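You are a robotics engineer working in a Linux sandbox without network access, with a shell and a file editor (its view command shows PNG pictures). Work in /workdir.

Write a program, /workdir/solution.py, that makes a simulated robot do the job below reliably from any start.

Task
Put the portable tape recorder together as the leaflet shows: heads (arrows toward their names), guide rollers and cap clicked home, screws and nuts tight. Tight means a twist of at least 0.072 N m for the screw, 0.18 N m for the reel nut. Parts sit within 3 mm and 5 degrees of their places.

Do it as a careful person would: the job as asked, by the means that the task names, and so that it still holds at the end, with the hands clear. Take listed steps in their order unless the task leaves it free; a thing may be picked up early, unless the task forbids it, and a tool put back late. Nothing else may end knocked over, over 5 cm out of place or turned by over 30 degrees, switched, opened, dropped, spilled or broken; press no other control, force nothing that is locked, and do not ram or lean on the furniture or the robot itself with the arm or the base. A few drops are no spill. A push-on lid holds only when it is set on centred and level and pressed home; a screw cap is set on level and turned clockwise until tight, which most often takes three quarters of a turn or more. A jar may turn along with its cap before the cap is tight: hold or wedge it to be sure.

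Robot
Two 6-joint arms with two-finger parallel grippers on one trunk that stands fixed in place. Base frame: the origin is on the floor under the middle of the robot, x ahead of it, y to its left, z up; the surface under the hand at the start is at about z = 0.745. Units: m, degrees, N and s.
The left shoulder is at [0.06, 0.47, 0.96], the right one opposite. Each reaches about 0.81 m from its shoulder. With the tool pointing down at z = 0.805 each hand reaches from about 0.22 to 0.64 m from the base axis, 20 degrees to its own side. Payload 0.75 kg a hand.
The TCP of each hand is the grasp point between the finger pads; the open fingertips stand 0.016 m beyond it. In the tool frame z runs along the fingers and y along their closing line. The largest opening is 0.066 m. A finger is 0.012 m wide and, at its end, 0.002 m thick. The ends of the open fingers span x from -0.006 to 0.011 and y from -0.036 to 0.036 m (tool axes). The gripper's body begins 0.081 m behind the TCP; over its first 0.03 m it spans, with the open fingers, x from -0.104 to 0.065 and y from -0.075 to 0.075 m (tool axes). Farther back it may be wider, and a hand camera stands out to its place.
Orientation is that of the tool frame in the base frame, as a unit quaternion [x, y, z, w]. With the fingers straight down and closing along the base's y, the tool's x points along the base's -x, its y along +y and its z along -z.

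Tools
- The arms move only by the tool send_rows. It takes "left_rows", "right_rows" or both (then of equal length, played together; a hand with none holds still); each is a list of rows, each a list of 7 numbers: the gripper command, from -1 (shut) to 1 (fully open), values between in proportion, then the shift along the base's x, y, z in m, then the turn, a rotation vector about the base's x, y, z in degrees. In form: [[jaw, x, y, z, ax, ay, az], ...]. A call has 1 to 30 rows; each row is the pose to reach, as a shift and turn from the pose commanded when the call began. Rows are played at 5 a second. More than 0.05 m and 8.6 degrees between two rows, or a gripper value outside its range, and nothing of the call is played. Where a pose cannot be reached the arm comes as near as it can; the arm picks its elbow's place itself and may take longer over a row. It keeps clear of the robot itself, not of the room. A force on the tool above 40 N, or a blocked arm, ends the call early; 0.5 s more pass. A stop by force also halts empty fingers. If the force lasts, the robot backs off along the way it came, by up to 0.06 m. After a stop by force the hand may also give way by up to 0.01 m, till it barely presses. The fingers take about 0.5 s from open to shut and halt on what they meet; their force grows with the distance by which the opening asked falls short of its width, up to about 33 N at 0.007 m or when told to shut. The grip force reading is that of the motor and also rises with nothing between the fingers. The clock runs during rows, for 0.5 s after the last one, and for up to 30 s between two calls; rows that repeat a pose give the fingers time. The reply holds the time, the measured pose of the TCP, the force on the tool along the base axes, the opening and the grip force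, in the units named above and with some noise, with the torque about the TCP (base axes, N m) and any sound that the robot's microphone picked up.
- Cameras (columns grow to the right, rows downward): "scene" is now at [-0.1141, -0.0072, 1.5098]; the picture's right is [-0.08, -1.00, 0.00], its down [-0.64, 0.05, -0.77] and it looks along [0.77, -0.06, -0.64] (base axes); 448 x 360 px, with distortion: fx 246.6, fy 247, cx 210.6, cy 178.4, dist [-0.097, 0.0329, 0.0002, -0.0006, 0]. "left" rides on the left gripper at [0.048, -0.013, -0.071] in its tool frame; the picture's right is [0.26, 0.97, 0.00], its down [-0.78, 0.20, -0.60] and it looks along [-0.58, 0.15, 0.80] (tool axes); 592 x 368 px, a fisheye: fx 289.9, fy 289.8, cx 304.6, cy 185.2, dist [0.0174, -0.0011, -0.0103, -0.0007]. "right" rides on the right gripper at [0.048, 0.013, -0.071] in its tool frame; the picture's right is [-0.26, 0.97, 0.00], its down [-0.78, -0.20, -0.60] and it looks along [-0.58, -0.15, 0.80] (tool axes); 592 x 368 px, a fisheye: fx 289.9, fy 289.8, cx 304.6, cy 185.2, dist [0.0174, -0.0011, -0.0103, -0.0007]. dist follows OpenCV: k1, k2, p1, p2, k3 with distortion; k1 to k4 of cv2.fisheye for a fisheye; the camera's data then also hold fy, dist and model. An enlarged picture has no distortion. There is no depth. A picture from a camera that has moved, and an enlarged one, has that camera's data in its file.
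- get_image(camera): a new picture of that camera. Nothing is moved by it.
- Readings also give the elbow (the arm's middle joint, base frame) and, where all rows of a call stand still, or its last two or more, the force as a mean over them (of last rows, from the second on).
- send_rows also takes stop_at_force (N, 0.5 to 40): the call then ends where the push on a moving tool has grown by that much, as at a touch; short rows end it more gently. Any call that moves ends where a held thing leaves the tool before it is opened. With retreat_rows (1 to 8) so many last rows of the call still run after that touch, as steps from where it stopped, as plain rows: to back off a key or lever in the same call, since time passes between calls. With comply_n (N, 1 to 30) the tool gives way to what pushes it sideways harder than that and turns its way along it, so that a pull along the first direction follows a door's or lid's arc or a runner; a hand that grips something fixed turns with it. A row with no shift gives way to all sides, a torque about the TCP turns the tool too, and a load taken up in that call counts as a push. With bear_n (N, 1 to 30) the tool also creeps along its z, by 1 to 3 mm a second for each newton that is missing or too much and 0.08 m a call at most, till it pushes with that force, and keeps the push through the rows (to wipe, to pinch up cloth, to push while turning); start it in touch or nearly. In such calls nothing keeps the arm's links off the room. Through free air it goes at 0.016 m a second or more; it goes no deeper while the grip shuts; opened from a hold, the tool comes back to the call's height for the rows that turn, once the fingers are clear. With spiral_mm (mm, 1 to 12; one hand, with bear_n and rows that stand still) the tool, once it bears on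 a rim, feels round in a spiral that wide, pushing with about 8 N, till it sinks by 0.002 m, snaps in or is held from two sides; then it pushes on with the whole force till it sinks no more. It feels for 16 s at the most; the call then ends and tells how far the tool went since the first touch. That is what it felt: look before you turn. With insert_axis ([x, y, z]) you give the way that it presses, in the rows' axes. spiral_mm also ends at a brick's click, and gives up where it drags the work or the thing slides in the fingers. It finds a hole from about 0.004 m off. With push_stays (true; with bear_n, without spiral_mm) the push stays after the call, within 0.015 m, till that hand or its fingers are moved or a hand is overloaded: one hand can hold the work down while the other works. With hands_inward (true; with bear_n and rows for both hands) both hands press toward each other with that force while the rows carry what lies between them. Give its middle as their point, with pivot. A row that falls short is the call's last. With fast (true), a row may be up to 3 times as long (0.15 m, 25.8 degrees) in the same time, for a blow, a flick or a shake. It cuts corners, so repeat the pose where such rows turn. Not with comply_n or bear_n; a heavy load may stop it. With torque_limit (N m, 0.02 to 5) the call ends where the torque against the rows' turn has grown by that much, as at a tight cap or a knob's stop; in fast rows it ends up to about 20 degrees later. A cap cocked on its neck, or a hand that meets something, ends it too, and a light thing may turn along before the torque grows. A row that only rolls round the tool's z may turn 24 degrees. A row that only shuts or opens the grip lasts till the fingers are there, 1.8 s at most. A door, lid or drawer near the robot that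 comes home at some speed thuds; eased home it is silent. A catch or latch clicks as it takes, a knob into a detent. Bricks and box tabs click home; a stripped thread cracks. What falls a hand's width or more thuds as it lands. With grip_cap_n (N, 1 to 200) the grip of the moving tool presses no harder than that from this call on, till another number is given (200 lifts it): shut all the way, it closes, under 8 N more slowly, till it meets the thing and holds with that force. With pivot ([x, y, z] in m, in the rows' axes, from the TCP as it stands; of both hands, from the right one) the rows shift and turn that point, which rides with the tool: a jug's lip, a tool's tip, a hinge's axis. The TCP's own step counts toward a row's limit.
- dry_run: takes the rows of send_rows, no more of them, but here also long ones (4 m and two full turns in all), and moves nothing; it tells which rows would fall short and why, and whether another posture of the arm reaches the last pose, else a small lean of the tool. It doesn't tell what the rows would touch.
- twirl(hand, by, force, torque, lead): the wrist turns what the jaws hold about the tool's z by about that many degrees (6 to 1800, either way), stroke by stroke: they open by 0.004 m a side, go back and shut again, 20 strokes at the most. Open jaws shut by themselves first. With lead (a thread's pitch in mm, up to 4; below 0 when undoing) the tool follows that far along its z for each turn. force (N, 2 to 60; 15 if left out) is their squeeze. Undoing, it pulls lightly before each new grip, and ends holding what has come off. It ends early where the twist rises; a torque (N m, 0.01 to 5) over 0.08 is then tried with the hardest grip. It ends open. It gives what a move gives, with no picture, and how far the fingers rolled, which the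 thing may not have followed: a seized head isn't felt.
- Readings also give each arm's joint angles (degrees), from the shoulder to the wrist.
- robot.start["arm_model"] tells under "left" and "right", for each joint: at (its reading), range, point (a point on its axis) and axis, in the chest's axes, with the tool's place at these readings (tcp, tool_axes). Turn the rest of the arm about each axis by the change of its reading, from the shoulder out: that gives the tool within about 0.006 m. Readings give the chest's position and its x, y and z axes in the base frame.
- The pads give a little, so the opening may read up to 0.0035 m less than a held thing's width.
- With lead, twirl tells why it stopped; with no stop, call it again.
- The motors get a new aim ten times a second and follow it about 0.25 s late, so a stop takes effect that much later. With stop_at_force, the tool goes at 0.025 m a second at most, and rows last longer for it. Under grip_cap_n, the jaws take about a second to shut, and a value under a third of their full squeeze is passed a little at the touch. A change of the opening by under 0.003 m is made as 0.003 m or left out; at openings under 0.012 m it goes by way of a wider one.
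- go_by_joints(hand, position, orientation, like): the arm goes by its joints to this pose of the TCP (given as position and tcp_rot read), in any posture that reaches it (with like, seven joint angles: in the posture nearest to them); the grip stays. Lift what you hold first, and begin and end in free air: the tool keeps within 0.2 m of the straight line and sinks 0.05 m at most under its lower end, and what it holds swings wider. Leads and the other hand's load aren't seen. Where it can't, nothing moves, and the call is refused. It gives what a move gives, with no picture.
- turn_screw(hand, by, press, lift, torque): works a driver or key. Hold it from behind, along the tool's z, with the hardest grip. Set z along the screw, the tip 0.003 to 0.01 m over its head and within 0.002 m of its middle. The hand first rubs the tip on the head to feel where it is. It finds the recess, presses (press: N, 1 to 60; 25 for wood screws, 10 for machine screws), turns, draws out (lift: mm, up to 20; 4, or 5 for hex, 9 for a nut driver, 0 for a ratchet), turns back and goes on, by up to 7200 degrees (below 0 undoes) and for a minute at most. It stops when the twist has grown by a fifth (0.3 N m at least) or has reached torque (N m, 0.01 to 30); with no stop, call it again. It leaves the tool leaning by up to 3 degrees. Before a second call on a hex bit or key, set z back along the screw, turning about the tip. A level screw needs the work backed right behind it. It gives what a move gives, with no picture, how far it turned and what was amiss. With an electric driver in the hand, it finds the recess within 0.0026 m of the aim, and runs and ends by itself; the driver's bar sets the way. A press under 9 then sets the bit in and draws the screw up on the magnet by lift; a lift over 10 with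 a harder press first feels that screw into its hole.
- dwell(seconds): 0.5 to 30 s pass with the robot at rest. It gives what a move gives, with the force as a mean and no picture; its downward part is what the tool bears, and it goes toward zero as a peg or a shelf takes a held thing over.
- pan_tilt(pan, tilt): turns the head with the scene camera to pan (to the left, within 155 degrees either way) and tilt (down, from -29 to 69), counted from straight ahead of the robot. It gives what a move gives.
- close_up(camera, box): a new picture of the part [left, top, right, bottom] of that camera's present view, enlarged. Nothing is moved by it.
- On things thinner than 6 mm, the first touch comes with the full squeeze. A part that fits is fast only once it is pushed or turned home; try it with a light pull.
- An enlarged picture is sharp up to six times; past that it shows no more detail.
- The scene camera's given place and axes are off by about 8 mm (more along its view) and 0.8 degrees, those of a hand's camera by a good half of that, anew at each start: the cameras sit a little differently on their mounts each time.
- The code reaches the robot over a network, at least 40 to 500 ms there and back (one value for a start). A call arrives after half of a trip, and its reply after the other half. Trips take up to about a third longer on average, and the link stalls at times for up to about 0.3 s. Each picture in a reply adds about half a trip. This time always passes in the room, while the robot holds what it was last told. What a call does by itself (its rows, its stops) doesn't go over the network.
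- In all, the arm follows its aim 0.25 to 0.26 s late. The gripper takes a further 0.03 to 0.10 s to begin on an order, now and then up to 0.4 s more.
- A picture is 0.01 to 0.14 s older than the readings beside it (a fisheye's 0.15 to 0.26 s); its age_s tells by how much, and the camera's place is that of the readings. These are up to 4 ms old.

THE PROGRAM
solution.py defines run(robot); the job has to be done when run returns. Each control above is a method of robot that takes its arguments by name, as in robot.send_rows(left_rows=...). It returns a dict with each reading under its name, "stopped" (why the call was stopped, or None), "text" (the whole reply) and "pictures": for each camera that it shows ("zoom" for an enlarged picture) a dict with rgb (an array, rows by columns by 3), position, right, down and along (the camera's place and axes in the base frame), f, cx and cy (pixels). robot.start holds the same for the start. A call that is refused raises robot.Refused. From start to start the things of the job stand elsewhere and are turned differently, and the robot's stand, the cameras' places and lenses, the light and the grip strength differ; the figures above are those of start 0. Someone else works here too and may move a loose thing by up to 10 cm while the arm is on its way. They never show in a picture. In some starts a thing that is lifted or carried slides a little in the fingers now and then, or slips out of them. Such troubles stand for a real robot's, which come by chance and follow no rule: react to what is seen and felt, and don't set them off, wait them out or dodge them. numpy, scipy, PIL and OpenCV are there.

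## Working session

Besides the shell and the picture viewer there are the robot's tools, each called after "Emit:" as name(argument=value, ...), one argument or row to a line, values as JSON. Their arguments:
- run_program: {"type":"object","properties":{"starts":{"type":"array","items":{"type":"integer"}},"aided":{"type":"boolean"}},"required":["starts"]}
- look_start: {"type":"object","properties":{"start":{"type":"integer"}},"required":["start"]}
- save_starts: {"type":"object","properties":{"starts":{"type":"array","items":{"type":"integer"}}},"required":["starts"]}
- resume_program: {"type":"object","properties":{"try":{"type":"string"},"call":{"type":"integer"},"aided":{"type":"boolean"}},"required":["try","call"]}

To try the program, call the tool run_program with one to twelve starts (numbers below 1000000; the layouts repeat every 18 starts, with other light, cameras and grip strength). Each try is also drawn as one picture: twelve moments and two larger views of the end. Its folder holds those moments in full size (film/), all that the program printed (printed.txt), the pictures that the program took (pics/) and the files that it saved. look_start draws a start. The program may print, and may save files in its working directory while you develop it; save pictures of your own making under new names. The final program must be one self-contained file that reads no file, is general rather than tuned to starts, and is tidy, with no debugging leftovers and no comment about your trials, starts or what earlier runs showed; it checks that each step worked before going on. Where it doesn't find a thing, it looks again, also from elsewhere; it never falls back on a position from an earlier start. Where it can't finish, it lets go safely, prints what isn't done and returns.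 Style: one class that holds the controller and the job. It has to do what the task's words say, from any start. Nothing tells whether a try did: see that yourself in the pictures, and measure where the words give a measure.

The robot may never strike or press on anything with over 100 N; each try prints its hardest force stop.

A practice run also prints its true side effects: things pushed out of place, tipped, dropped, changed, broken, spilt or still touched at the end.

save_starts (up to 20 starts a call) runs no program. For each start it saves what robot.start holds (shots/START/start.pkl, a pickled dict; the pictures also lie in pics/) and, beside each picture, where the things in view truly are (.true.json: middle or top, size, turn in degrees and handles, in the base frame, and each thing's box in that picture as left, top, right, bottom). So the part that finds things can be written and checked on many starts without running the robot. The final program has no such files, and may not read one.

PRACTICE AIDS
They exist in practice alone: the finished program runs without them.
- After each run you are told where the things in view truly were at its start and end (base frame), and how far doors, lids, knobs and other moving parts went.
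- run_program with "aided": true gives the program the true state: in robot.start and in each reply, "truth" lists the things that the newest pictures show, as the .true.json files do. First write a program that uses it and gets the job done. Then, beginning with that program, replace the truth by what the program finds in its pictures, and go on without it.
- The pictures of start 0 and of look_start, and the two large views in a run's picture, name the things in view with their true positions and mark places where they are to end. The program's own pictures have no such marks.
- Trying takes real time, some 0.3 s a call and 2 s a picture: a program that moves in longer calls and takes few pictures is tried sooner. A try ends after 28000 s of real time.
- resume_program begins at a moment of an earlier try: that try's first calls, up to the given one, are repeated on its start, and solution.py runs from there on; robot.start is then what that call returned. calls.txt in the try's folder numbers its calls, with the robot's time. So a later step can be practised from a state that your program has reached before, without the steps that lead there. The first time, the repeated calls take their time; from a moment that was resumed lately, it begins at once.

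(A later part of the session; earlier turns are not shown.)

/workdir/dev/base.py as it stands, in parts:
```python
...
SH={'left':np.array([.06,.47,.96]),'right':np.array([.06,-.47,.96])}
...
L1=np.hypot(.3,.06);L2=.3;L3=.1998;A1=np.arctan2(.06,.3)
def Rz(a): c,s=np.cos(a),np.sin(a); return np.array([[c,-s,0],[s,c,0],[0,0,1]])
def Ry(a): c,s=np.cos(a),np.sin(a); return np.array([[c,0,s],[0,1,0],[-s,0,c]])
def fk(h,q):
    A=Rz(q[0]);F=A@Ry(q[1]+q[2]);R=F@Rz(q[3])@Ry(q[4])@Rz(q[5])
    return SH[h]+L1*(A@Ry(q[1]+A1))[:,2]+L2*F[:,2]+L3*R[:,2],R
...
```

Emit:
run_program(
  starts=[0,18,36,54],
  aided=true,
)

```text
start 0: the program ran to its end; ended at 59 s after 53 calls; force stops 0; side effects: none; picture: runs/007_start0/film.png
truly, at the start (base frame, m): portable tape recorder middle [0.585, -0.114, 0.798], turned -91.0 degrees; head cover middle [0.429, -0.203, 0.762], turned -88.0 degrees; reel table middle [0.457, 0.185, 0.752], turned 179.0 degrees; empty reel middle [0.664, 0.161, 0.75], turned -64.0 degrees; reel table middle [0.496, -0.374, 0.752], turned -73.0 degrees; empty reel middle [0.632, -0.369, 0.75], turned 117.0 degrees; capstan sleeve middle [0.314, -0.44, 0.755], turned 68.0 degrees; pinch roller middle [0.343, -0.355, 0.753], turned 30.0 degrees; erase head middle [0.371, 0.275, 0.754], turned -96.0 degrees; record head middle [0.52, 0.16, 0.754], turned 148.0 degrees; playback head middle [0.435, 0.069, 0.754], turned -12.0 degrees; screw middle [0.378, 0.183, 0.748], turned 62.0 degrees; screw middle [0.407, -0.083, 0.748], turned 180.0 degrees; guide roller middle [0.405, 0.015, 0.754], turned 158.0 degrees; guide roller middle [0.427, -0.348, 0.754], turned -58.0 degrees; roller cap middle [0.391, 0.066, 0.751],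 turned 137.0 degrees
truly, at the end (base frame, m): portable tape recorder middle [0.585, -0.114, 0.798], turned -91.0 degrees; head cover middle [0.429, -0.203, 0.762], turned -88.0 degrees; reel table middle [0.457, 0.185, 0.752], turned 179.0 degrees; empty reel middle [0.664, 0.161, 0.75], turned -64.0 degrees; reel table middle [0.496, -0.374, 0.752], turned -73.0 degrees; empty reel middle [0.632, -0.369, 0.75], turned 117.0 degrees; capstan sleeve middle [0.314, -0.44, 0.755], turned 68.0 degrees; pinch roller middle [0.343, -0.355, 0.753], turned 30.0 degrees; erase head middle [0.371, 0.275, 0.754], turned -96.0 degrees; record head middle [0.52, 0.16, 0.754], turned 148.0 degrees; playback head middle [0.435, 0.069, 0.754], turned -12.0 degrees; screw middle [0.378, 0.183, 0.748], turned 62.0 degrees; screw middle [0.407, -0.083, 0.748], turned 180.0 degrees; guide roller middle [0.405, 0.015, 0.754], turned 158.0 degrees; guide roller middle [0.427, -0.348, 0.754], turned -58.0 degrees; roller cap middle [0.391, 0.066, 0.751], turned 137.0 degrees

start 18: the program ran to its end; ended at 82 s after 71 calls; force stops 0; side effects: none; picture: runs/007_start18/film.png
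truly, at the start (base frame, m): portable tape recorder middle [0.585, -0.114, 0.798], turned -91.0 degrees; head cover middle [0.429, -0.203, 0.762], turned -88.0 degrees; reel table middle [0.457, 0.185, 0.752], turned 179.0 degrees; empty reel middle [0.664, 0.161, 0.75], turned -64.0 degrees; reel table middle [0.496, -0.374, 0.752], turned -73.0 degrees; empty reel middle [0.632, -0.369, 0.75], turned 117.0 degrees; capstan sleeve middle [0.314, -0.44, 0.755], turned 68.0 degrees; pinch roller middle [0.343, -0.355, 0.753], turned 30.0 degrees; erase head middle [0.371, 0.275, 0.754], turned -96.0 degrees; record head middle [0.52, 0.16, 0.754], turned 148.0 degrees; playback head middle [0.435, 0.069, 0.754], turned -12.0 degrees; screw middle [0.378, 0.183, 0.748], turned 62.0 degrees; screw middle [0.407, -0.083, 0.748], turned 180.0 degrees; guide roller middle [0.405, 0.015, 0.754], turned 158.0 degrees; guide roller middle [0.427, -0.348, 0.754], turned -58.0 degrees; roller cap middle [0.391, 0.066, 0.751], turned 137.0 degrees
truly, at the end (base frame, m): portable tape recorder middle [0.585, -0.114, 0.798], turned -91.0 degrees; head cover middle [0.429, -0.203, 0.762], turned -88.0 degrees; reel table middle [0.457, 0.185, 0.752], turned 179.0 degrees; empty reel middle [0.664, 0.161, 0.75], turned -64.0 degrees; reel table middle [0.496, -0.374, 0.752], turned -73.0 degrees; empty reel middle [0.632, -0.369, 0.75], turned 117.0 degrees; pinch roller middle [0.343, -0.355, 0.753], turned 30.0 degrees; erase head middle [0.371, 0.275, 0.754], turned -96.0 degrees; record head middle [0.52, 0.16, 0.754], turned 148.0 degrees; playback head middle [0.435, 0.069, 0.754], turned -12.0 degrees; screw middle [0.378, 0.183, 0.748], turned 62.0 degrees; screw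 middle [0.407, -0.083, 0.748], turned 180.0 degrees; guide roller middle [0.405, 0.015, 0.754], turned 158.0 degrees; guide roller middle [0.427, -0.348, 0.754], turned -58.0 degrees; roller cap middle [0.391, 0.066, 0.751], turned 137.0 degrees; reel nut middle [0.584, 0.284, 0.752], turned 39.0 degrees

start 36: the program ran to its end; ended at 54 s after 54 calls; force stops 0; side effects: none; picture: runs/007_start36/film.png
truly, at the start (base frame, m): portable tape recorder middle [0.585, -0.114, 0.798], turned -91.0 degrees; head cover middle [0.429, -0.203, 0.762], turned -88.0 degrees; reel table middle [0.457, 0.185, 0.752], turned 179.0 degrees; empty reel middle [0.664, 0.161, 0.75], turned -63.0 degrees; reel table middle [0.496, -0.374, 0.752], turned -73.0 degrees; empty reel middle [0.632, -0.369, 0.75], turned 117.0 degrees; capstan sleeve middle [0.314, -0.44, 0.755], turned 68.0 degrees; pinch roller middle [0.343, -0.355, 0.753], turned 30.0 degrees; erase head middle [0.371, 0.275, 0.754], turned -96.0 degrees; record head middle [0.52, 0.16, 0.754], turned 148.0 degrees; playback head middle [0.435, 0.069, 0.754], turned -12.0 degrees; screw middle [0.378, 0.183, 0.748], turned 62.0 degrees; screw middle [0.407, -0.083, 0.748], turned 180.0 degrees; guide roller middle [0.405, 0.015, 0.754], turned 158.0 degrees; guide roller middle [0.427, -0.348, 0.754], turned -58.0 degrees; roller cap middle [0.391, 0.066, 0.751], turned 137.0 degrees
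truly, at the end (base frame, m): portable tape recorder middle [0.585, -0.114, 0.798], turned -91.0 degrees; head cover middle [0.429, -0.203, 0.762], turned -88.0 degrees; reel table middle [0.457, 0.185, 0.752], turned 179.0 degrees; empty reel middle [0.664, 0.161, 0.75], turned -63.0 degrees; reel table middle [0.496, -0.374, 0.752], turned -73.0 degrees; empty reel middle [0.632, -0.369, 0.75], turned 117.0 degrees; capstan sleeve middle [0.314, -0.44, 0.755], turned 68.0 degrees; pinch roller middle [0.343, -0.355, 0.753], turned 30.0 degrees; erase head middle [0.371, 0.275, 0.754], turned -96.0 degrees; record head middle [0.52, 0.16, 0.754], turned 148.0 degrees; playback head middle [0.435, 0.069, 0.754], turned -12.0 degrees; screw middle [0.378, 0.183, 0.748], turned 62.0 degrees; screw middle [0.407, -0.083, 0.748], turned 180.0 degrees; guide roller middle [0.405, 0.015, 0.754], turned 158.0 degrees; guide roller middle [0.427, -0.348, 0.754], turned -58.0 degrees; roller cap middle [0.391, 0.066, 0.751], turned 137.0 degrees

start 54: the program ran to its end; ended at 63 s after 60 calls; force stops 0; side effects: none; picture: runs/007_start54/film.png
truly, at the start (base frame, m): portable tape recorder middle [0.585, -0.114, 0.798], turned -91.0 degrees; head cover middle [0.429, -0.203, 0.762], turned -88.0 degrees; reel table middle [0.457, 0.185, 0.752], turned 179.0 degrees; empty reel middle [0.664, 0.161, 0.75], turned -64.0 degrees; reel table middle [0.496, -0.374, 0.752], turned -73.0 degrees; empty reel middle [0.632, -0.369, 0.75], turned 117.0 degrees; capstan sleeve middle [0.314, -0.44, 0.755], turned 68.0 degrees; pinch roller middle [0.343, -0.355, 0.753], turned 30.0 degrees; erase head middle [0.371, 0.275, 0.754], turned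 -96.0 degrees; record head middle [0.52, 0.16, 0.754], turned 148.0 degrees; playback head middle [0.435, 0.069, 0.754], turned -12.0 degrees; screw middle [0.378, 0.183, 0.748], turned 62.0 degrees; screw middle [0.407, -0.083, 0.748], turned 180.0 degrees; guide roller middle [0.405, 0.015, 0.754], turned 158.0 degrees; guide roller middle [0.427, -0.348, 0.754], turned -58.0 degrees; roller cap middle [0.391, 0.066, 0.751], turned 137.0 degrees
truly, at the end (base frame, m): portable tape recorder middle [0.585, -0.114, 0.798], turned -91.0 degrees; head cover middle [0.429, -0.203, 0.762], turned -88.0 degrees; reel table middle [0.457, 0.185, 0.752], turned 179.0 degrees; empty reel middle [0.664, 0.161, 0.75], turned -64.0 degrees; reel table middle [0.496, -0.374, 0.752], turned -73.0 degrees; empty reel middle [0.632, -0.369, 0.75], turned 117.0 degrees; capstan sleeve middle [0.314, -0.44, 0.755], turned 68.0 degrees; pinch roller middle [0.343, -0.355, 0.753], turned 30.0 degrees; erase head middle [0.371, 0.275, 0.754], turned -96.0 degrees; record head middle [0.52, 0.16, 0.754], turned 148.0 degrees; playback head middle [0.435, 0.069, 0.754], turned -12.0 degrees; screw middle [0.378, 0.183, 0.748], turned 62.0 degrees; screw middle [0.407, -0.083, 0.748], turned 180.0 degrees; guide roller middle [0.405, 0.015, 0.754], turned 158.0 degrees; guide roller middle [0.427, -0.348, 0.754], turned -58.0 degrees; roller cap middle [0.391, 0.066, 0.751], turned 137.0 degrees
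```

```bash
cd /workdir; for s in 0 18 36 54; do stat -c '%y %n' runs/007_start$s/solution.py runs/007_start$s/log.pkl; done
cat >> dev/base.py <<'E'
def qest(h,r):
    j=np.radians(r[h+'_joint angles']); sg=-1 if h=='left' else 1
    q=np.array([sg*j[0],j[1],j[3],sg*j[4],j[5],sg*j[6]])
    p=np.array(r[h+'_position']);R=Ro.from_quat(r[h+'_tcp_rot']).as_matrix();el=np.array(r[h+'_elbow']);off=np.array(r['chest position'])-[0,0,.96]
    def res(x):
        pp,RR=fk(h,x); e=SH[h]+L1*(Rz(x[0])@Ry(x[1]+A1))[:,2]
        return np.r_[(pp+off-p)/1e-4,Ro.from_matrix(RR@R.T).as_rotvec()/1e-3,(e+off-el)/1e-4,(x-q)/8e-4]
    r0=res(q);J=np.array([(res(q+1e-5*np.eye(6)[i])-r0)/1e-5 for i in range(6)]).T
    x=q-np.linalg.lstsq(J,r0,rcond=None)[0]
    return x,res(x)
E
python3 - <<'E'
import sys; sys.path.insert(0,'dev')
from base import *
import cv2
np.set_printoptions(precision=2,suppress=True,linewidth=200)
W=np.full((900,1400,3),255,np.uint8)
for k,s in enumerate((0,18)):
    L=pickle.load(open(f'runs/007_start{s}/log.pkl','rb'))
    Q=np.degrees([qest('right',l['r'])[0] for l in L]); QC=np.degrees([l['qc'] for l in L])
    print(np.std([qest('right',l['r'])[1] for l in L],0),np.mean([qest('right',l['r'])[1] for l in L],0))
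    for j in range(6):
        sc=120 if s==0 else 40
        y0=75+150*j
        for A,c in ((Q,(0,0,255)),(QC,(255,0,0))):
            a=A[:,j]-A[:,j].mean()
            pts=np.c_[k*700+10+np.arange(len(a))*680/len(a),y0-a*sc].astype(np.int32)
            cv2.polylines(W,[pts],False,c,1,cv2.LINE_AA)
            for p in pts: cv2.circle(W,tuple(map(int,p)),2,c,-1)
        cv2.line(W,(0,150*j),(1400,150*j),(0,0,0))
cv2.imwrite('dev/m.png',W)
E
```

```text
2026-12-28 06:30:32.734785031 +0000 runs/007_start0/solution.py
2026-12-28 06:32:28.510426020 +0000 runs/007_start0/log.pkl
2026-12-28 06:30:28.953960936 +0000 runs/007_start18/solution.py
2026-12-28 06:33:16.568639082 +0000 runs/007_start18/log.pkl
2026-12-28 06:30:33.783834646 +0000 runs/007_start36/solution.py
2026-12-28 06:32:51.114426020 +0000 runs/007_start36/log.pkl
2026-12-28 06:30:32.382426020 +0000 runs/007_start54/solution.py
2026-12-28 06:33:10.186426020 +0000 runs/007_start54/log.pkl
[0.83 0.75 0.79 0.54 0.79 0.56 1.89 2.1  2.53 0.56 0.76 0.96 0.56 0.78 0.43] [ 1.5   0.23  0.11 -1.01  1.23 -0.08  2.42  3.99  3.82  0.02 -1.55  1.71  1.04  0.86 -0.04]
[0.89 0.76 0.77 0.73 0.76 0.65 2.44 2.31 2.69 0.64 0.8  0.98 0.72 0.74 0.5 ] [-0.06  0.49  0.23 -0.63  0.18  0.66  1.42 -1.13 -0.48  0.46 -1.    0.7  -0.2   0.05  0.6 ]
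```

View /workdir/dev/m.png

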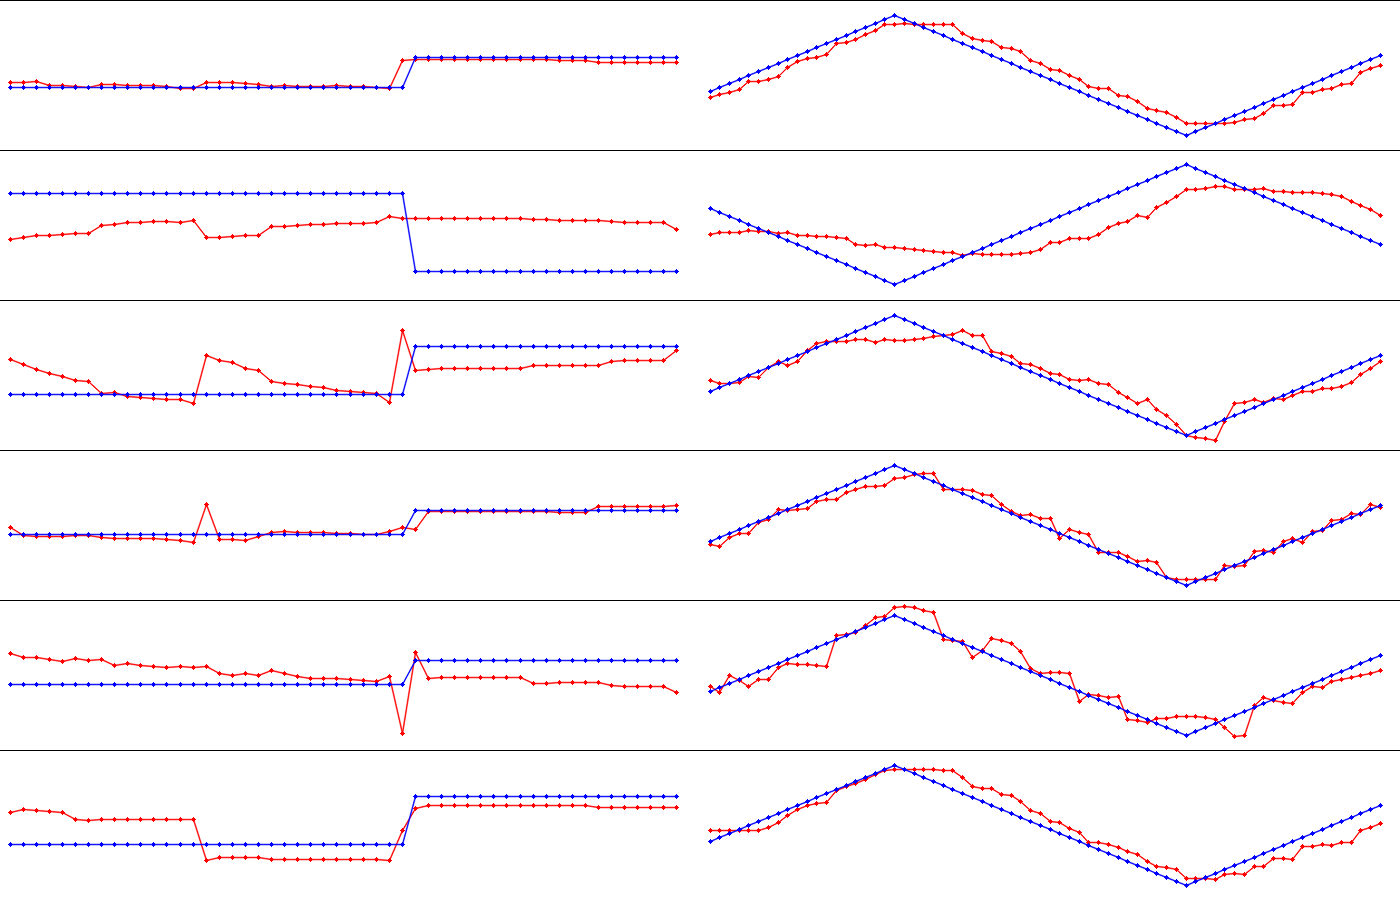

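```bash
cd /workdir; python3 - <<'E'
import pickle,numpy as np,cv2
L=pickle.load(open('runs/007_start54/log.pkl','rb'))
ims=[l['pic']['rgb'] for l in L]
sel=[3,4,5,6,8,9,10,11,12,13,14,15]
M=np.vstack([np.hstack([cv2.resize(ims[i],(480,480),interpolation=cv2.INTER_AREA) for i in sel[k:k+4]]) for k in (0,4,8)])
cv2.imwrite('dev/m.png',M[...,::-1])
print([l['pic']['f'] for l in L])
E
```

```text
[442.4, 442.4, 442.4, 822.0, 822.0, 822.0, 822.0, 822.0, 822.0, 822.0, 822.0, 822.0, 822.0, 822.0, 442.4, 822.0, 577.9, 577.9, 577.9, 577.9, 577.9]
```

View /workdir/dev/m.png

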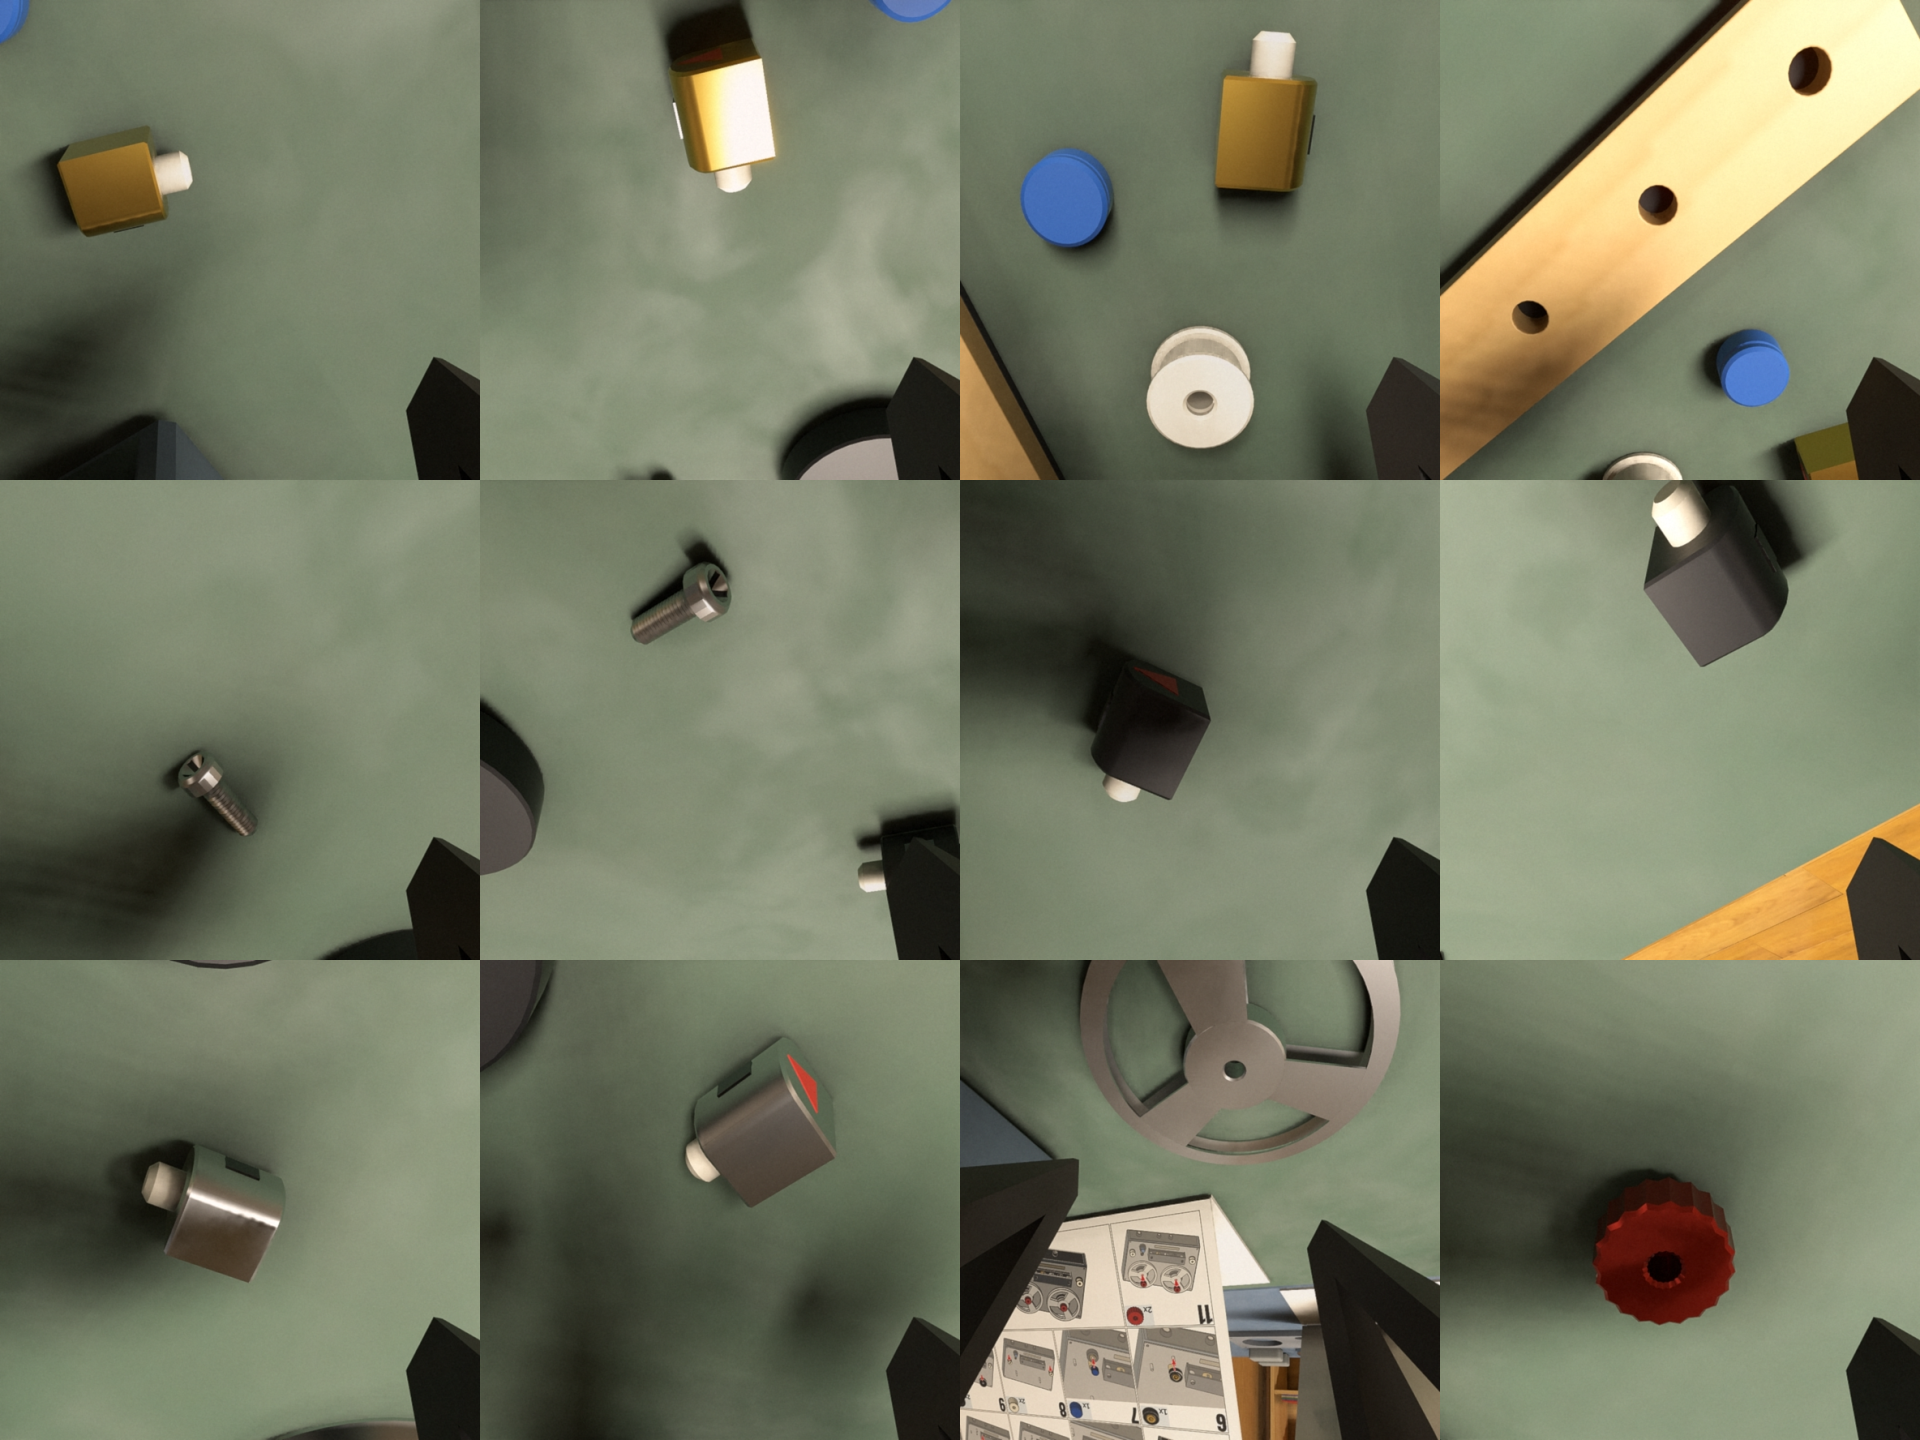

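```bash
cd /workdir; python3 - <<'E'
import pickle,numpy as np,cv2
L=pickle.load(open('runs/007_start36/log.pkl','rb'))
ims=[l['pic']['rgb'] for l in L]
sel=[2,4,6,14,16,18]
M=np.vstack([np.hstack([ims[i] for i in sel[k:k+3]]) for k in (0,3)])
cv2.imwrite('dev/m.png',M[...,::-1])
for i in range(14,19): print(L[i]['r']['right_width'],{k:v for k,v in L[i]['pic'].items() if k in('f','cx','cy')})
E
```

```text
0.066 {'f': 577.9, 'cx': 294.6, 'cy': 465.9}
0.05 {'f': 577.9, 'cx': 294.6, 'cy': 465.9}
0.033 {'f': 577.9, 'cx': 294.6, 'cy': 465.9}
0.017 {'f': 577.9, 'cx': 294.6, 'cy': 465.9}
0.0 {'f': 577.9, 'cx': 294.6, 'cy': 465.9}
```

View /workdir/dev/m.png

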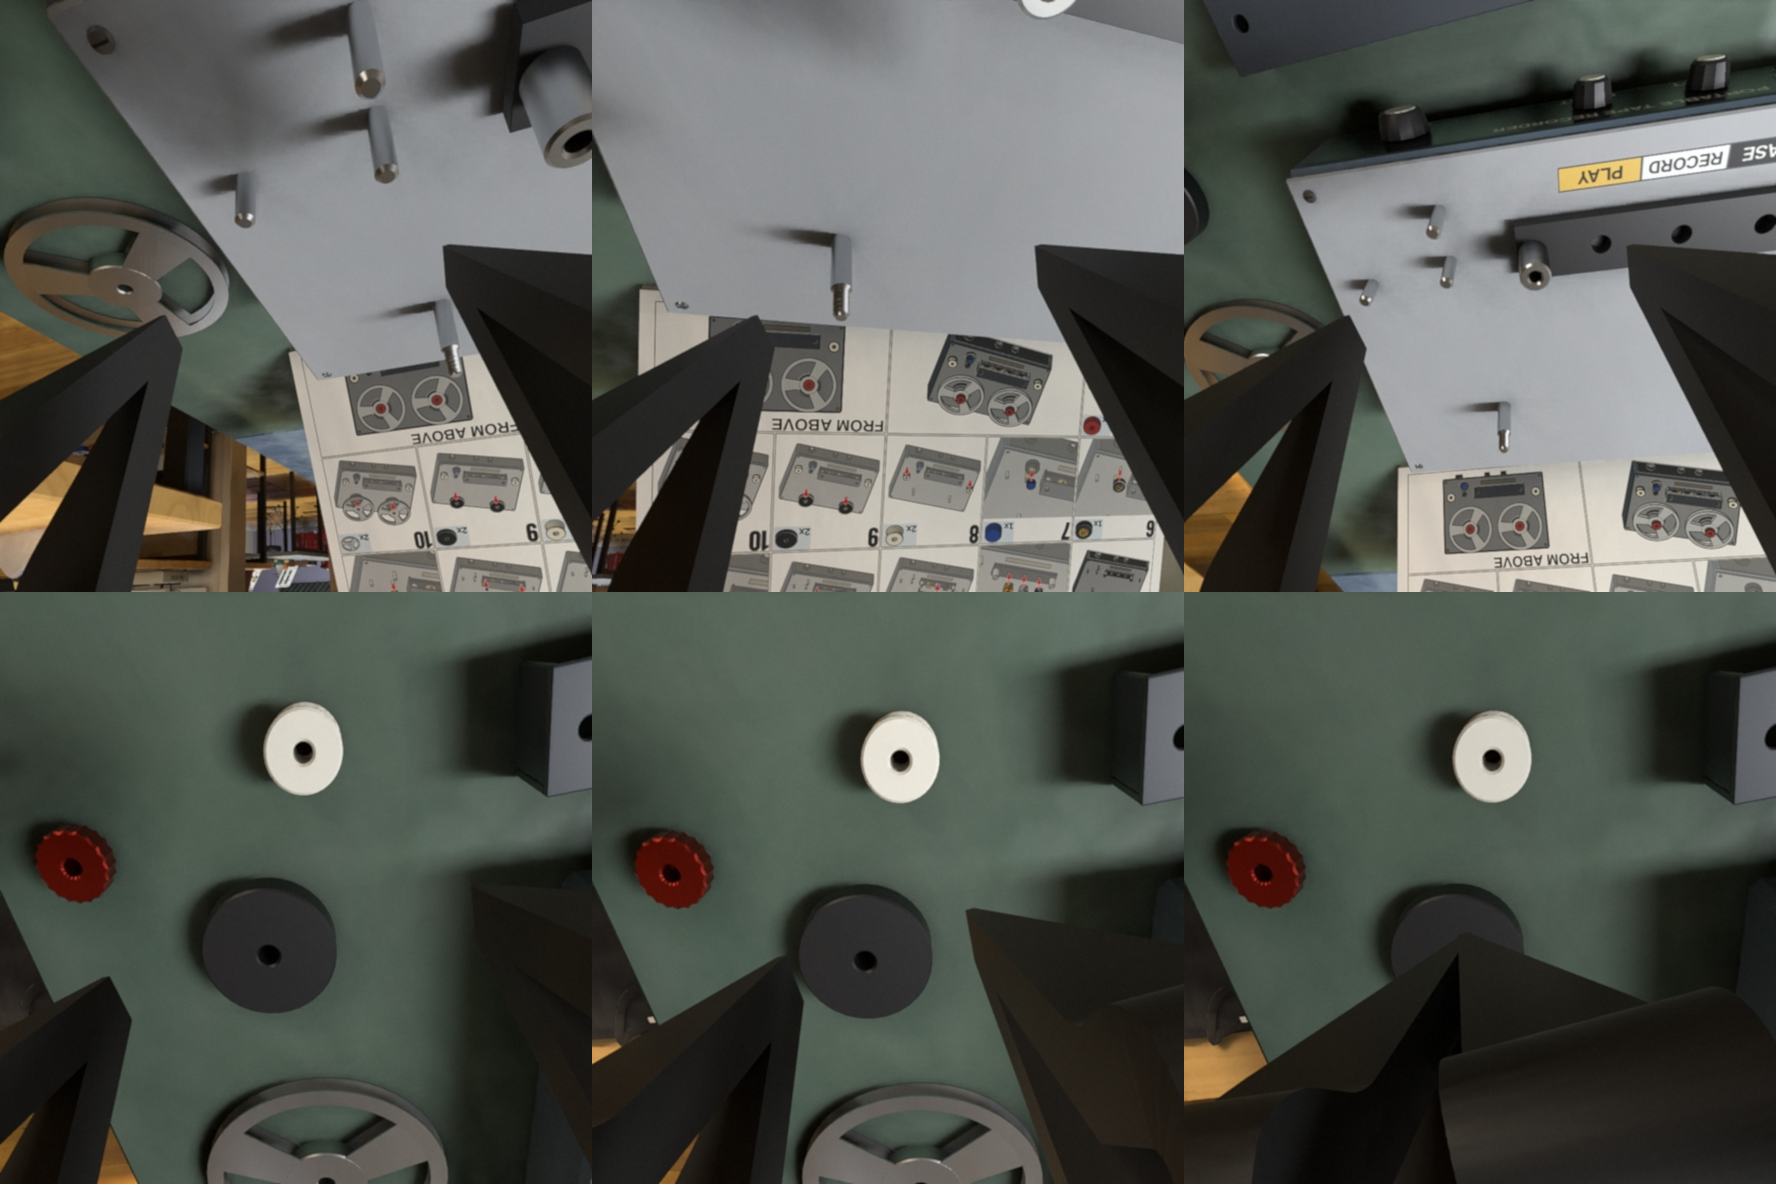

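```bash
cd /workdir; python3 - <<'E'
import json,numpy as np,cv2
np.set_printoptions(precision=1,suppress=True)
c=json.load(open('runs/003_start0/pics/008_zoom.json'))
C=np.array(c['position']);R=np.array([c['right'],c['down'],c['along']]).T
def ray(u,v): return R@[((u+.5)/2-.5-c['cx'])/c['f'],((v+.5)/2-.5-c['cy'])/c['f'],1]
def hit(u,v,z): d=ray(u,v); return C+d*(z-C[2])/d[2]
z=.809
P=np.array([hit(*p,z) for p in [(84,121),(685,96),(778,411),(76,441)]])
O=P.mean(0);X=(P[1]+P[2]-P[0]-P[3]);X/=np.linalg.norm(X);Y=np.cross([0,0,1],X)
loc=lambda p:np.array([(p-O)@X,(p-O)@Y,p[2]-z])*1000
print(O,X,[loc(p) for p in P])
for n,b,t in [('spL',(241,195),(238,137)),('spR',(550,182),(556,125)),('gL',(123,344),(121,316)),('gR',(705,319),(709,291)),('cap',(614,334),(617,299)),('pinch',(623,375),(626,336)),('plFL',(211,377),(209,367)),('plFR',(544,363),(545,353))]:
    B=hit(*b,z);d=ray(*t);s=((B-C)[:2]@d[:2])/(d[:2]@d[:2]);print(n,loc(B),loc(C+s*d))
for n,p,h in [('lab',(260,395),0),('lab',(260,409),0),('lab',(500,382),0),('lab',(501,400),0),('h1',(295,340),6),('h2',(375,336),6),('h3',(455,333),6),('plB',(225,316),6),('postL',(224,303),30),('postR',(528,291),30),('scr',(95,126),0),('scr',(674,102),0),('scr',(758,394),0),('scr',(89,424),0)]:
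    print(n,loc(hit(*p,z+h/1000)))
c=json.load(open('runs/003_start0/pics/011_zoom.json'))
for p in [(954-0,1106-716),(1042,1100-716),(1129,1094-716),(1216,1087-716),(1256,1052-716),(1264,1121-716)]: print(hit(p[0]-896,p[1],.757)*1000)
E
cat > dev/vis.py <<'E'
import numpy as np, cv2
from scipy.spatial.transform import Rotation
MM=1e-3
def rot(v): return cv2.Rodrigues(np.asarray(v,float))[0]
def rotvec(R): return Rotation.from_matrix(R).as_rotvec()
def frame(R=np.eye(3),p=(0,0,0)):
    T=np.eye(4);T[:3,:3]=R;T[:3,3]=p;return T
def inv(T): return frame(T[:3,:3].T,-T[:3,:3].T@T[:3,3])
def carry(T,p): return np.asarray(p)@T[:3,:3].T+T[:3,3]
def unit(v): v=np.asarray(v,float); return v/np.maximum(np.linalg.norm(v,axis=-1,keepdims=True),1e-12)
def disc(r,x=0,y=0,n=None):
    n=n or int(np.clip(12*np.sqrt(r),20,96));a=np.arange(n)*2*np.pi/n
    return np.c_[x+r*np.cos(a),y+r*np.sin(a)]
def oblong(x0,x1,y0,y1): return np.array([[x0,y0],[x1,y0],[x1,y1],[x0,y1]],float)
def level(xy,z): return np.c_[xy,np.full(len(xy),float(z))]
def solid(lo,hi,rims=(1,1),sides=1,hides=True):
    """Convex body between two rings (mm). Edge rows: ends a, b, normals of both faces, weight, sharp."""
    lo,hi=np.asarray(lo,float)*MM,np.asarray(hi,float)*MM
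    nlo,nhi=np.roll(lo,-1,0),np.roll(hi,-1,0);mid=(lo.mean(0)+hi.mean(0))/2
    side=unit(np.cross(nlo-lo+nhi-hi,hi-lo+nhi-nlo));side*=np.sign(((lo+nhi)/2-mid)[:,None]@side[:,:,None])[:,0]
    caps=[]
    for ring in (lo,hi):
        n=unit(np.cross(ring-ring.mean(0),np.roll(ring,-1,0)-ring.mean(0)).sum(0));caps.append(n*np.sign(n@(ring.mean(0)-mid)))
    one=np.ones((len(lo),1));before=np.roll(side,1,0)
    edges=np.vstack([np.c_[lo,nlo,side,one*caps[0],one*rims[0],one],np.c_[hi,nhi,side,one*caps[1],one*rims[1],one],
                     np.c_[lo,hi,side,before,one*sides,(side*before).sum(1)<.8]])
    normals=np.vstack([side,caps]);planes=np.c_[normals,(np.vstack([lo,hi])@normals.T).max(0)]
    return [(edges[edges[:,12]>0],planes if hides else None,np.vstack([lo,hi]))]
def prism(xy,z0,z1,**k): return solid(level(xy,z0),level(xy,z1),**k)
def drum(r,z0,z1,x=0,y=0,top=None,**k):
    n=len(disc(r));return solid(level(disc(r,x,y),z0),level(disc(top or r,x,y,n),z1),**k)
def mark(xy,z,w=1,up=1,closed=True):
    a=level(xy,z)*MM;b=np.roll(a,-1,0);one=np.ones((len(a),1));n=one*[0,0,up]
    e=np.c_[a,b,n,n,one*w,one]
    return [(e if closed else e[:-1],None,a)]
def placed(model,T):
    out=[];R=T[:3,:3]
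    for e,pl,v in model:
        e=np.c_[carry(T,e[:,:3]),carry(T,e[:,3:6]),e[:,6:9]@R.T,e[:,9:12]@R.T,e[:,12:]]
        if pl is not None: n=pl[:,:3]@R.T;pl=np.c_[n,pl[:,3]+n@T[:3,3]]
        out.append((e,pl,carry(T,v)))
    return out
def hidden(points,eye,model,slack=1.5e-4):
    out=np.zeros(len(points),bool);d=points-eye;dist=np.linalg.norm(d,axis=1)
    for _,pl,v in model:
        if pl is None: continue
        c=v.mean(0)-eye;along=d@c/dist
        near=np.flatnonzero(~out&(c@c-along**2<((v-v.mean(0))**2).sum(1).max()))
        if not len(near): continue
        den=d[near]@pl[:,:3].T;den[np.abs(den)<1e-12]=1e-12;t=(pl[:,3]-slack-pl[:,:3]@eye)/den
        out[near]=np.maximum(np.where(den<0,t,0).max(1),0)<np.minimum(np.where(den>0,t,1).min(1),1)
    return out
def project(pic,P):
    return P[...,:2]/np.maximum(P[...,2:],1e-3)*pic['f']+(pic['cx'],pic['cy'])
def outline(pic,model,T,screens=(),step=5,most=500):
    """Visible edge points of a model at pose T in the camera frame: points, tangents (model frame), weights."""
    e=np.vstack([m[0] for m in model]);eye=inv(T)[:3,3];to=eye-e[:,:3]
    f1,f2=(to*e[:,6:9]).sum(1)>0,(to*e[:,9:12]).sum(1)>0
    e=e[np.where(e[:,13]>0,f1|f2,f1!=f2)]
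    d=e[:,3:6]-e[:,:3];ln=np.linalg.norm(d,axis=1)
    cuts=np.ceil(ln/.004).astype(int).clip(1);i=np.repeat(np.arange(len(e)),cuts);k=np.arange(len(i))-np.repeat(np.cumsum(cuts)-cuts,cuts)
    d=(d/cuts[:,None])[i];a=e[i,:3]+d*k[:,None];w=e[i,12]
    A,B=carry(T,a),carry(T,a+d);ua,ub=project(pic,A),project(pic,B);h,wd=pic['rgb'].shape[:2];um=(ua+ub)/2
    px=np.linalg.norm(ub-ua,axis=1)*((A[:,2]>.015)&(B[:,2]>.015)&(um>-20).all(1)&(um<(wd+20,h+20)).all(1))
    run=np.cumsum(px)
    if not len(run) or run[-1]<step: return np.zeros((0,3)),np.zeros((0,3)),np.zeros(0)
    step=max(step,run[-1]/most);s=np.arange(step/2,run[-1],step);j=np.searchsorted(run,s)
    p=a[j]+d[j]*(1-(run[j]-s)/px[j])[:,None];P=carry(T,p);u=project(pic,P)
    ok=(u>3).all(1)&(u<(wd-4,h-4)).all(1)
    ok[ok]=~hidden(p[ok],eye,model)
    if len(screens): ok[ok]=~hidden(P[ok],np.zeros(3),screens)
    return p[ok],unit(d[j][ok]),w[j][ok]
def tones(pic):
    if 'tone' not in pic:
        im=np.sqrt(pic['rgb'].astype(np.float32)+6)*12
        pic['tone']=cv2.GaussianBlur(im,(0,0),.8)
    return pic['tone']
def normals(pic,T,p,t):
    P=carry(T,p);u=project(pic,P);d=unit(project(pic,P+1e-4*t@T[:3,:3].T)-u)
    return P,u,np.c_[-d[:,1],d[:,0]]
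def probe(pic,u,n,reach):
    """Edge peaks along each normal: offsets (px) and strengths (0..1) of the best few."""
    s=np.arange(-reach-2,reach+3,dtype=np.float32);t=np.c_[n[:,1],-n[:,0]];im=tones(pic);prof=[]
    for k in (-2,0,2):
        g=((u+k*t)[:,None]+s[None,:,None]*n[:,None]).astype(np.float32)
        prof.append(cv2.remap(im,g[...,0],g[...,1],cv2.INTER_LINEAR,borderMode=cv2.BORDER_REPLICATE))
    mean=sum(prof)/3;g=np.sqrt(((mean[:,2:]-mean[:,:-2])**2).mean(2))/2
    skew=np.sqrt(((prof[2]-prof[0])[:,2:-2]**2).mean(2))/4
    a,b,c=g[:,:-2],g[:,1:-1],g[:,2:]
    off=s[2:-2]+.5*(a-c)/np.minimum(a-2*b+c,-1e-6)
    v=np.maximum(b-1.5*skew-.4,0)*((b>a)&(b>=c));v=v/(v+2.)
    top=np.argsort(-v,1)[:,:6]
    return np.take_along_axis(off.clip(-reach-1,reach+1),top,1),np.take_along_axis(v,top,1)
def nudged(T,x):
    """Pose T shifted and turned in its own frame."""
    return T@frame(rot(x[3:]),x[:3])
def apart(T0,T):
    D=inv(T0)@T;return np.r_[D[:3,3],rotvec(D[:3,:3])]
def slopes(pic,T,p,P,n):
    g=np.c_[n,-(n*P[:,:2]).sum(1)/P[:,2]]*(pic['f']/P[:,2:])@T[:3,:3]
    return np.c_[g,np.cross(p,g)]
def refine(pic,model,T,prior,info,screens=(),reaches=(10,4),step=5):
    """Pull the model's edges onto the picture's; prior pose with information matrix info."""
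    H=np.zeros((6,6));score=0.;count=0
    for reach in reaches:
        p,t,w=outline(pic,model,T,screens,step)
        if len(p)<8: return T,0.,H,0
        P,u,n=normals(pic,T,p,t);off,v=probe(pic,u,n,reach);J=slopes(pic,T,p,P,n);x=np.zeros(6);x0=apart(T,prior)
        for sigma in np.geomspace(reach*.6,max(reach*.15,.8),7):
            r=off-(J@x)[:,None];like=v*np.exp(-.5*(r/sigma)**2);k=like.argmax(1)[:,None]
            r=np.take_along_axis(r,k,1)[:,0];like=np.take_along_axis(like,k,1)[:,0]
            ww=w*like/(like+.15)/max(sigma,1.5)**2*.5;H=J.T@(J*ww[:,None])
            x=x+np.linalg.solve(H+info,J.T@(ww*r)+info@(x0-x))
        T=nudged(T,x);like=(np.minimum(v/.4,1)*np.exp(-.5*((off-(J@x)[:,None])/1.3)**2)).max(1)
        score=float(w@like/w.sum());count=len(p)
    return T,score,H,count
def chamfer(pic,shrink):
    """For eight directions, the distance (px of the picture) to the nearest edge of that direction."""
    key=('chamfer',shrink)
    if key not in pic:
        im=tones(pic)
        if shrink>1: im=cv2.resize(im,None,fx=1/shrink,fy=1/shrink,interpolation=cv2.INTER_AREA)
        gx,gy=cv2.Sobel(im,cv2.CV_32F,1,0),cv2.Sobel(im,cv2.CV_32F,0,1)
        k=(gx*gx+gy*gy).argmax(2)[...,None];gx,gy=np.take_along_axis(gx,k,2)[...,0],np.take_along_axis(gy,k,2)[...,0]
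        edge=cv2.Canny((gx*4).astype(np.int16),(gy*4).astype(np.int16),45,90,L2gradient=True)>0
        ang=np.arctan2(gy,gx)%np.pi*8/np.pi
        pic[key]=np.stack([cv2.distanceTransform((~(edge&(np.abs((ang-b+4)%8-4)<.9))).astype(np.uint8),cv2.DIST_L2,3) for b in range(8)])*shrink
    return pic[key]
def seek(pic,model,T,cov,screens=(),tries=4000,keep=4,shrink=2):
    """The likeliest poses round T (covariance cov in its own frame), by matching edge directions."""
    p,t,w=outline(pic,model,T,screens,4,160)
    if len(p)<8: return [T]
    maps=chamfer(pic,shrink);P,u,n=normals(pic,T,p,t);b=np.round(np.arctan2(n[:,1],n[:,0])%np.pi*8/np.pi).astype(int)%8
    rng=np.random.default_rng(0);L=np.linalg.cholesky(cov+1e-14*np.eye(6));h,wd=maps.shape[1:]
    J=np.stack([slopes(pic,T,p,P,np.tile(a,(len(p),1)))@L for a in np.eye(2)],1)
    sv,V=np.linalg.eigh(np.einsum('nia,nib->ab',J,J)/len(p));L=L@V;px=np.sqrt(np.maximum(sv,1e-9))
    def cost(z,cap):
        x=z@L.T;R=T[:3,:3]@Rotation.from_rotvec(x[:,3:]).as_matrix()
        Q=(p.astype(np.float32)@R.transpose(0,2,1).astype(np.float32))+(x[:,:3]@T[:3,:3].T+T[:3,3])[:,None].astype(np.float32)
        g=((project(pic,Q)+.5)/shrink).astype(np.int32);inside=(g>=0).all(2)&(g[...,0]<wd)&(g[...,1]<h)
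        d=np.where(inside,np.minimum(maps[b,g[...,1].clip(0,h-1),g[...,0].clip(0,wd-1)]/cap,1),.8)
        return d@w/w.sum()+.004*(z*z).sum(1)
    size=np.sqrt(((u-u.mean(0))**2).sum(1).mean());cap=float(np.clip(px.max()*.5,3,max(size*.3,4)))
    z=rng.standard_normal((tries,6))*np.where(px>cap*.7,1.3,.4);z[0]=0
    for count in (24,10,keep):
        c=cost(z,cap);best=[]
        for i in np.argsort(c)[:400]:
            if all(np.linalg.norm((z[i]-q)*px)>cap*.7 for q in best): best.append(z[i])
            if len(best)==count: break
        if count==keep: break
        z=np.repeat(best,60,0);jog=rng.standard_normal(z.shape)*np.minimum(cap*.3/px,.7);jog[::60]=0;z=z+jog;cap=max(cap*.6,3)
    return [nudged(T,L@q) for q in best]
def fit(pic,model,T,cov,screens=(),search=True,**k):
    info=np.linalg.inv(cov+1e-12*np.eye(6));out=[]
    for S in (seek(pic,model,T,cov,screens,**k) if search else [T]):
        S,score,H,n=refine(pic,model,S,T,info,screens,(10,5));x=apart(T,S)
        out.append((score-.004*x@info@x,S))
    return refine(pic,model,max(out,key=lambda o:o[0])[1],T,info,screens,(4,3),4)
def spread(pos,ang): return np.diag(np.r_[np.ones(3)*pos*MM,np.radians(np.ones(3)*ang)]**2)
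def cam_frame(pic):
    R=np.array([pic['right'],pic['down'],pic['along']]).T;U,_,V=np.linalg.svd(R);return frame(U@V,pic['position'])
def draw(pic,items,im=None):
    im=pic['rgb'].copy() if im is None else im
    for model,T,col,scr in items:
        p,t,w=outline(pic,model,T,scr,4,2000)
        for u in project(pic,carry(T,p)): cv2.circle(im,tuple(np.round(u*16).astype(int).tolist()),12,col,-1,cv2.LINE_AA,4)
    return im
E
```

```text
[ 0.6 -0.1  0.8] [-0. -1.  0.] [array([-150.8,  106.6,    0. ]), array([154. , 107.8,   0. ]), array([ 149.8, -107.8,    0. ]), array([-153. , -106.6,    0. ])]
spL [-75.   46.2   0. ] [-76.1  46.3  36.6]
spR [75.1 46.5  0. ] [75.  46.5 36.1]
gL [-132.6  -50.2    0. ] [-132.7  -50.2   17.6]
gR [130.2 -50.5   0. ] [129.8 -50.4  17.5]
cap [ 87.4 -57.4   0. ] [ 86.6 -57.2  21.8]
pinch [ 86.8 -82.6   0. ] [ 85.7 -82.3  24.1]
plFL [-94.1 -72.8   0. ] [-94.9 -72.8   6.4]
plFR [ 53.3 -73.3   0. ] [ 53.2 -73.3   6.3]
lab [-73.2 -84.8   0. ]
lab [-73.7 -93.   -0. ]
lab [ 32.2 -83.5   0. ]
lab [ 31.2 -94.1   0. ]
h1 [-56.2 -58.3   6. ]
h2 [-20.5 -58.    6. ]
h3 [ 15.2 -58.3   6. ]
plB [-86.5 -41.4   6. ]
postL [-87.3 -57.4  30. ]
postR [ 46.2 -58.1  30. ]
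scr [-145.3  102.3    0. ]
scr [147.5 103.4   0. ]
scr [143.5 -97.4  -0. ]
scr [-147.5  -97.2    0. ]
[358.   69.9 757. ]
[357.9  28.9 757. ]
[357.8 -12.  757. ]
[358.3 -53.1 757. ]
[375.7 -73.9 757. ]
[338.9 -73.8 757. ]
```

```bash
cd /workdir; python3 - <<'E'
import sys; sys.path.insert(0,'dev')
from base import *; from vis import *
np.set_printoptions(precision=4,suppress=True,linewidth=200)
for run,h in (('007_start36','right'),('007_start54','left')):
    L=pickle.load(open(f'runs/{run}/log.pkl','rb'));M=[]
    for l in L:
        r=l['r'];T=frame(Ro.from_quat(r[h+'_tcp_rot']).as_matrix(),r[h+'_position']);M.append(inv(T)@cam_frame(l['pic']))
    M=np.array(M);print(np.median(M,0)[:3], M.std(0).max())
L=pickle.load(open('runs/007_start36/log.pkl','rb'));h='right'
l=L[4];r=l['r'];T=frame(Ro.from_quat(r[h+'_tcp_rot']).as_matrix(),r[h+'_position']);M=inv(T)@cam_frame(l['pic']);p=l['pic']
def ray(u,v): return M[:3,:3]@[(u-p['cx'])/p['f'],(v-p['cy'])/p['f'],1]
for u,v,y in [(167,315,-.033),(182,345,-.033),(443,246,.033),(444,287,.033)]:
    d=ray(u,v);print((M[:3,3]+d*(.016-M[2,3])/d[2])*1000)
g=lambda im:np.clip(255*(im/255.)**.55*1.3,0,255).astype(np.uint8)
L2=pickle.load(open('runs/007_start54/log.pkl','rb'))
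A=np.vstack([np.hstack([g(L2[i]['pic']['rgb']) for i in (16,18,20)]),np.hstack([cv2.resize(g(L[4]['pic']['rgb'][y:y+148,x:x+148]),(592,592),interpolation=cv2.INTER_CUBIC) for x,y in((80,290),(420,220),(180,200))])])
cv2.imwrite('dev/m.png',A[...,::-1])
E
```

```text
[[-0.2558 -0.7763 -0.5761  0.0483]
 [ 0.9667 -0.2058 -0.1518  0.0125]
 [-0.0007 -0.5958  0.8031 -0.0702]] 0.0013644257267670862
[[ 0.253  -0.7771 -0.5762  0.0474]
 [ 0.9675  0.2037  0.1495 -0.0118]
 [ 0.0015 -0.5955  0.8034 -0.0707]] 0.001535905368585595
[ 11.1212 -29.2713  16.    ]
[  3.1105 -29.3416  16.    ]
[11.2938 30.4155 16.    ]
[ 2.3219 29.9304 16.    ]
```

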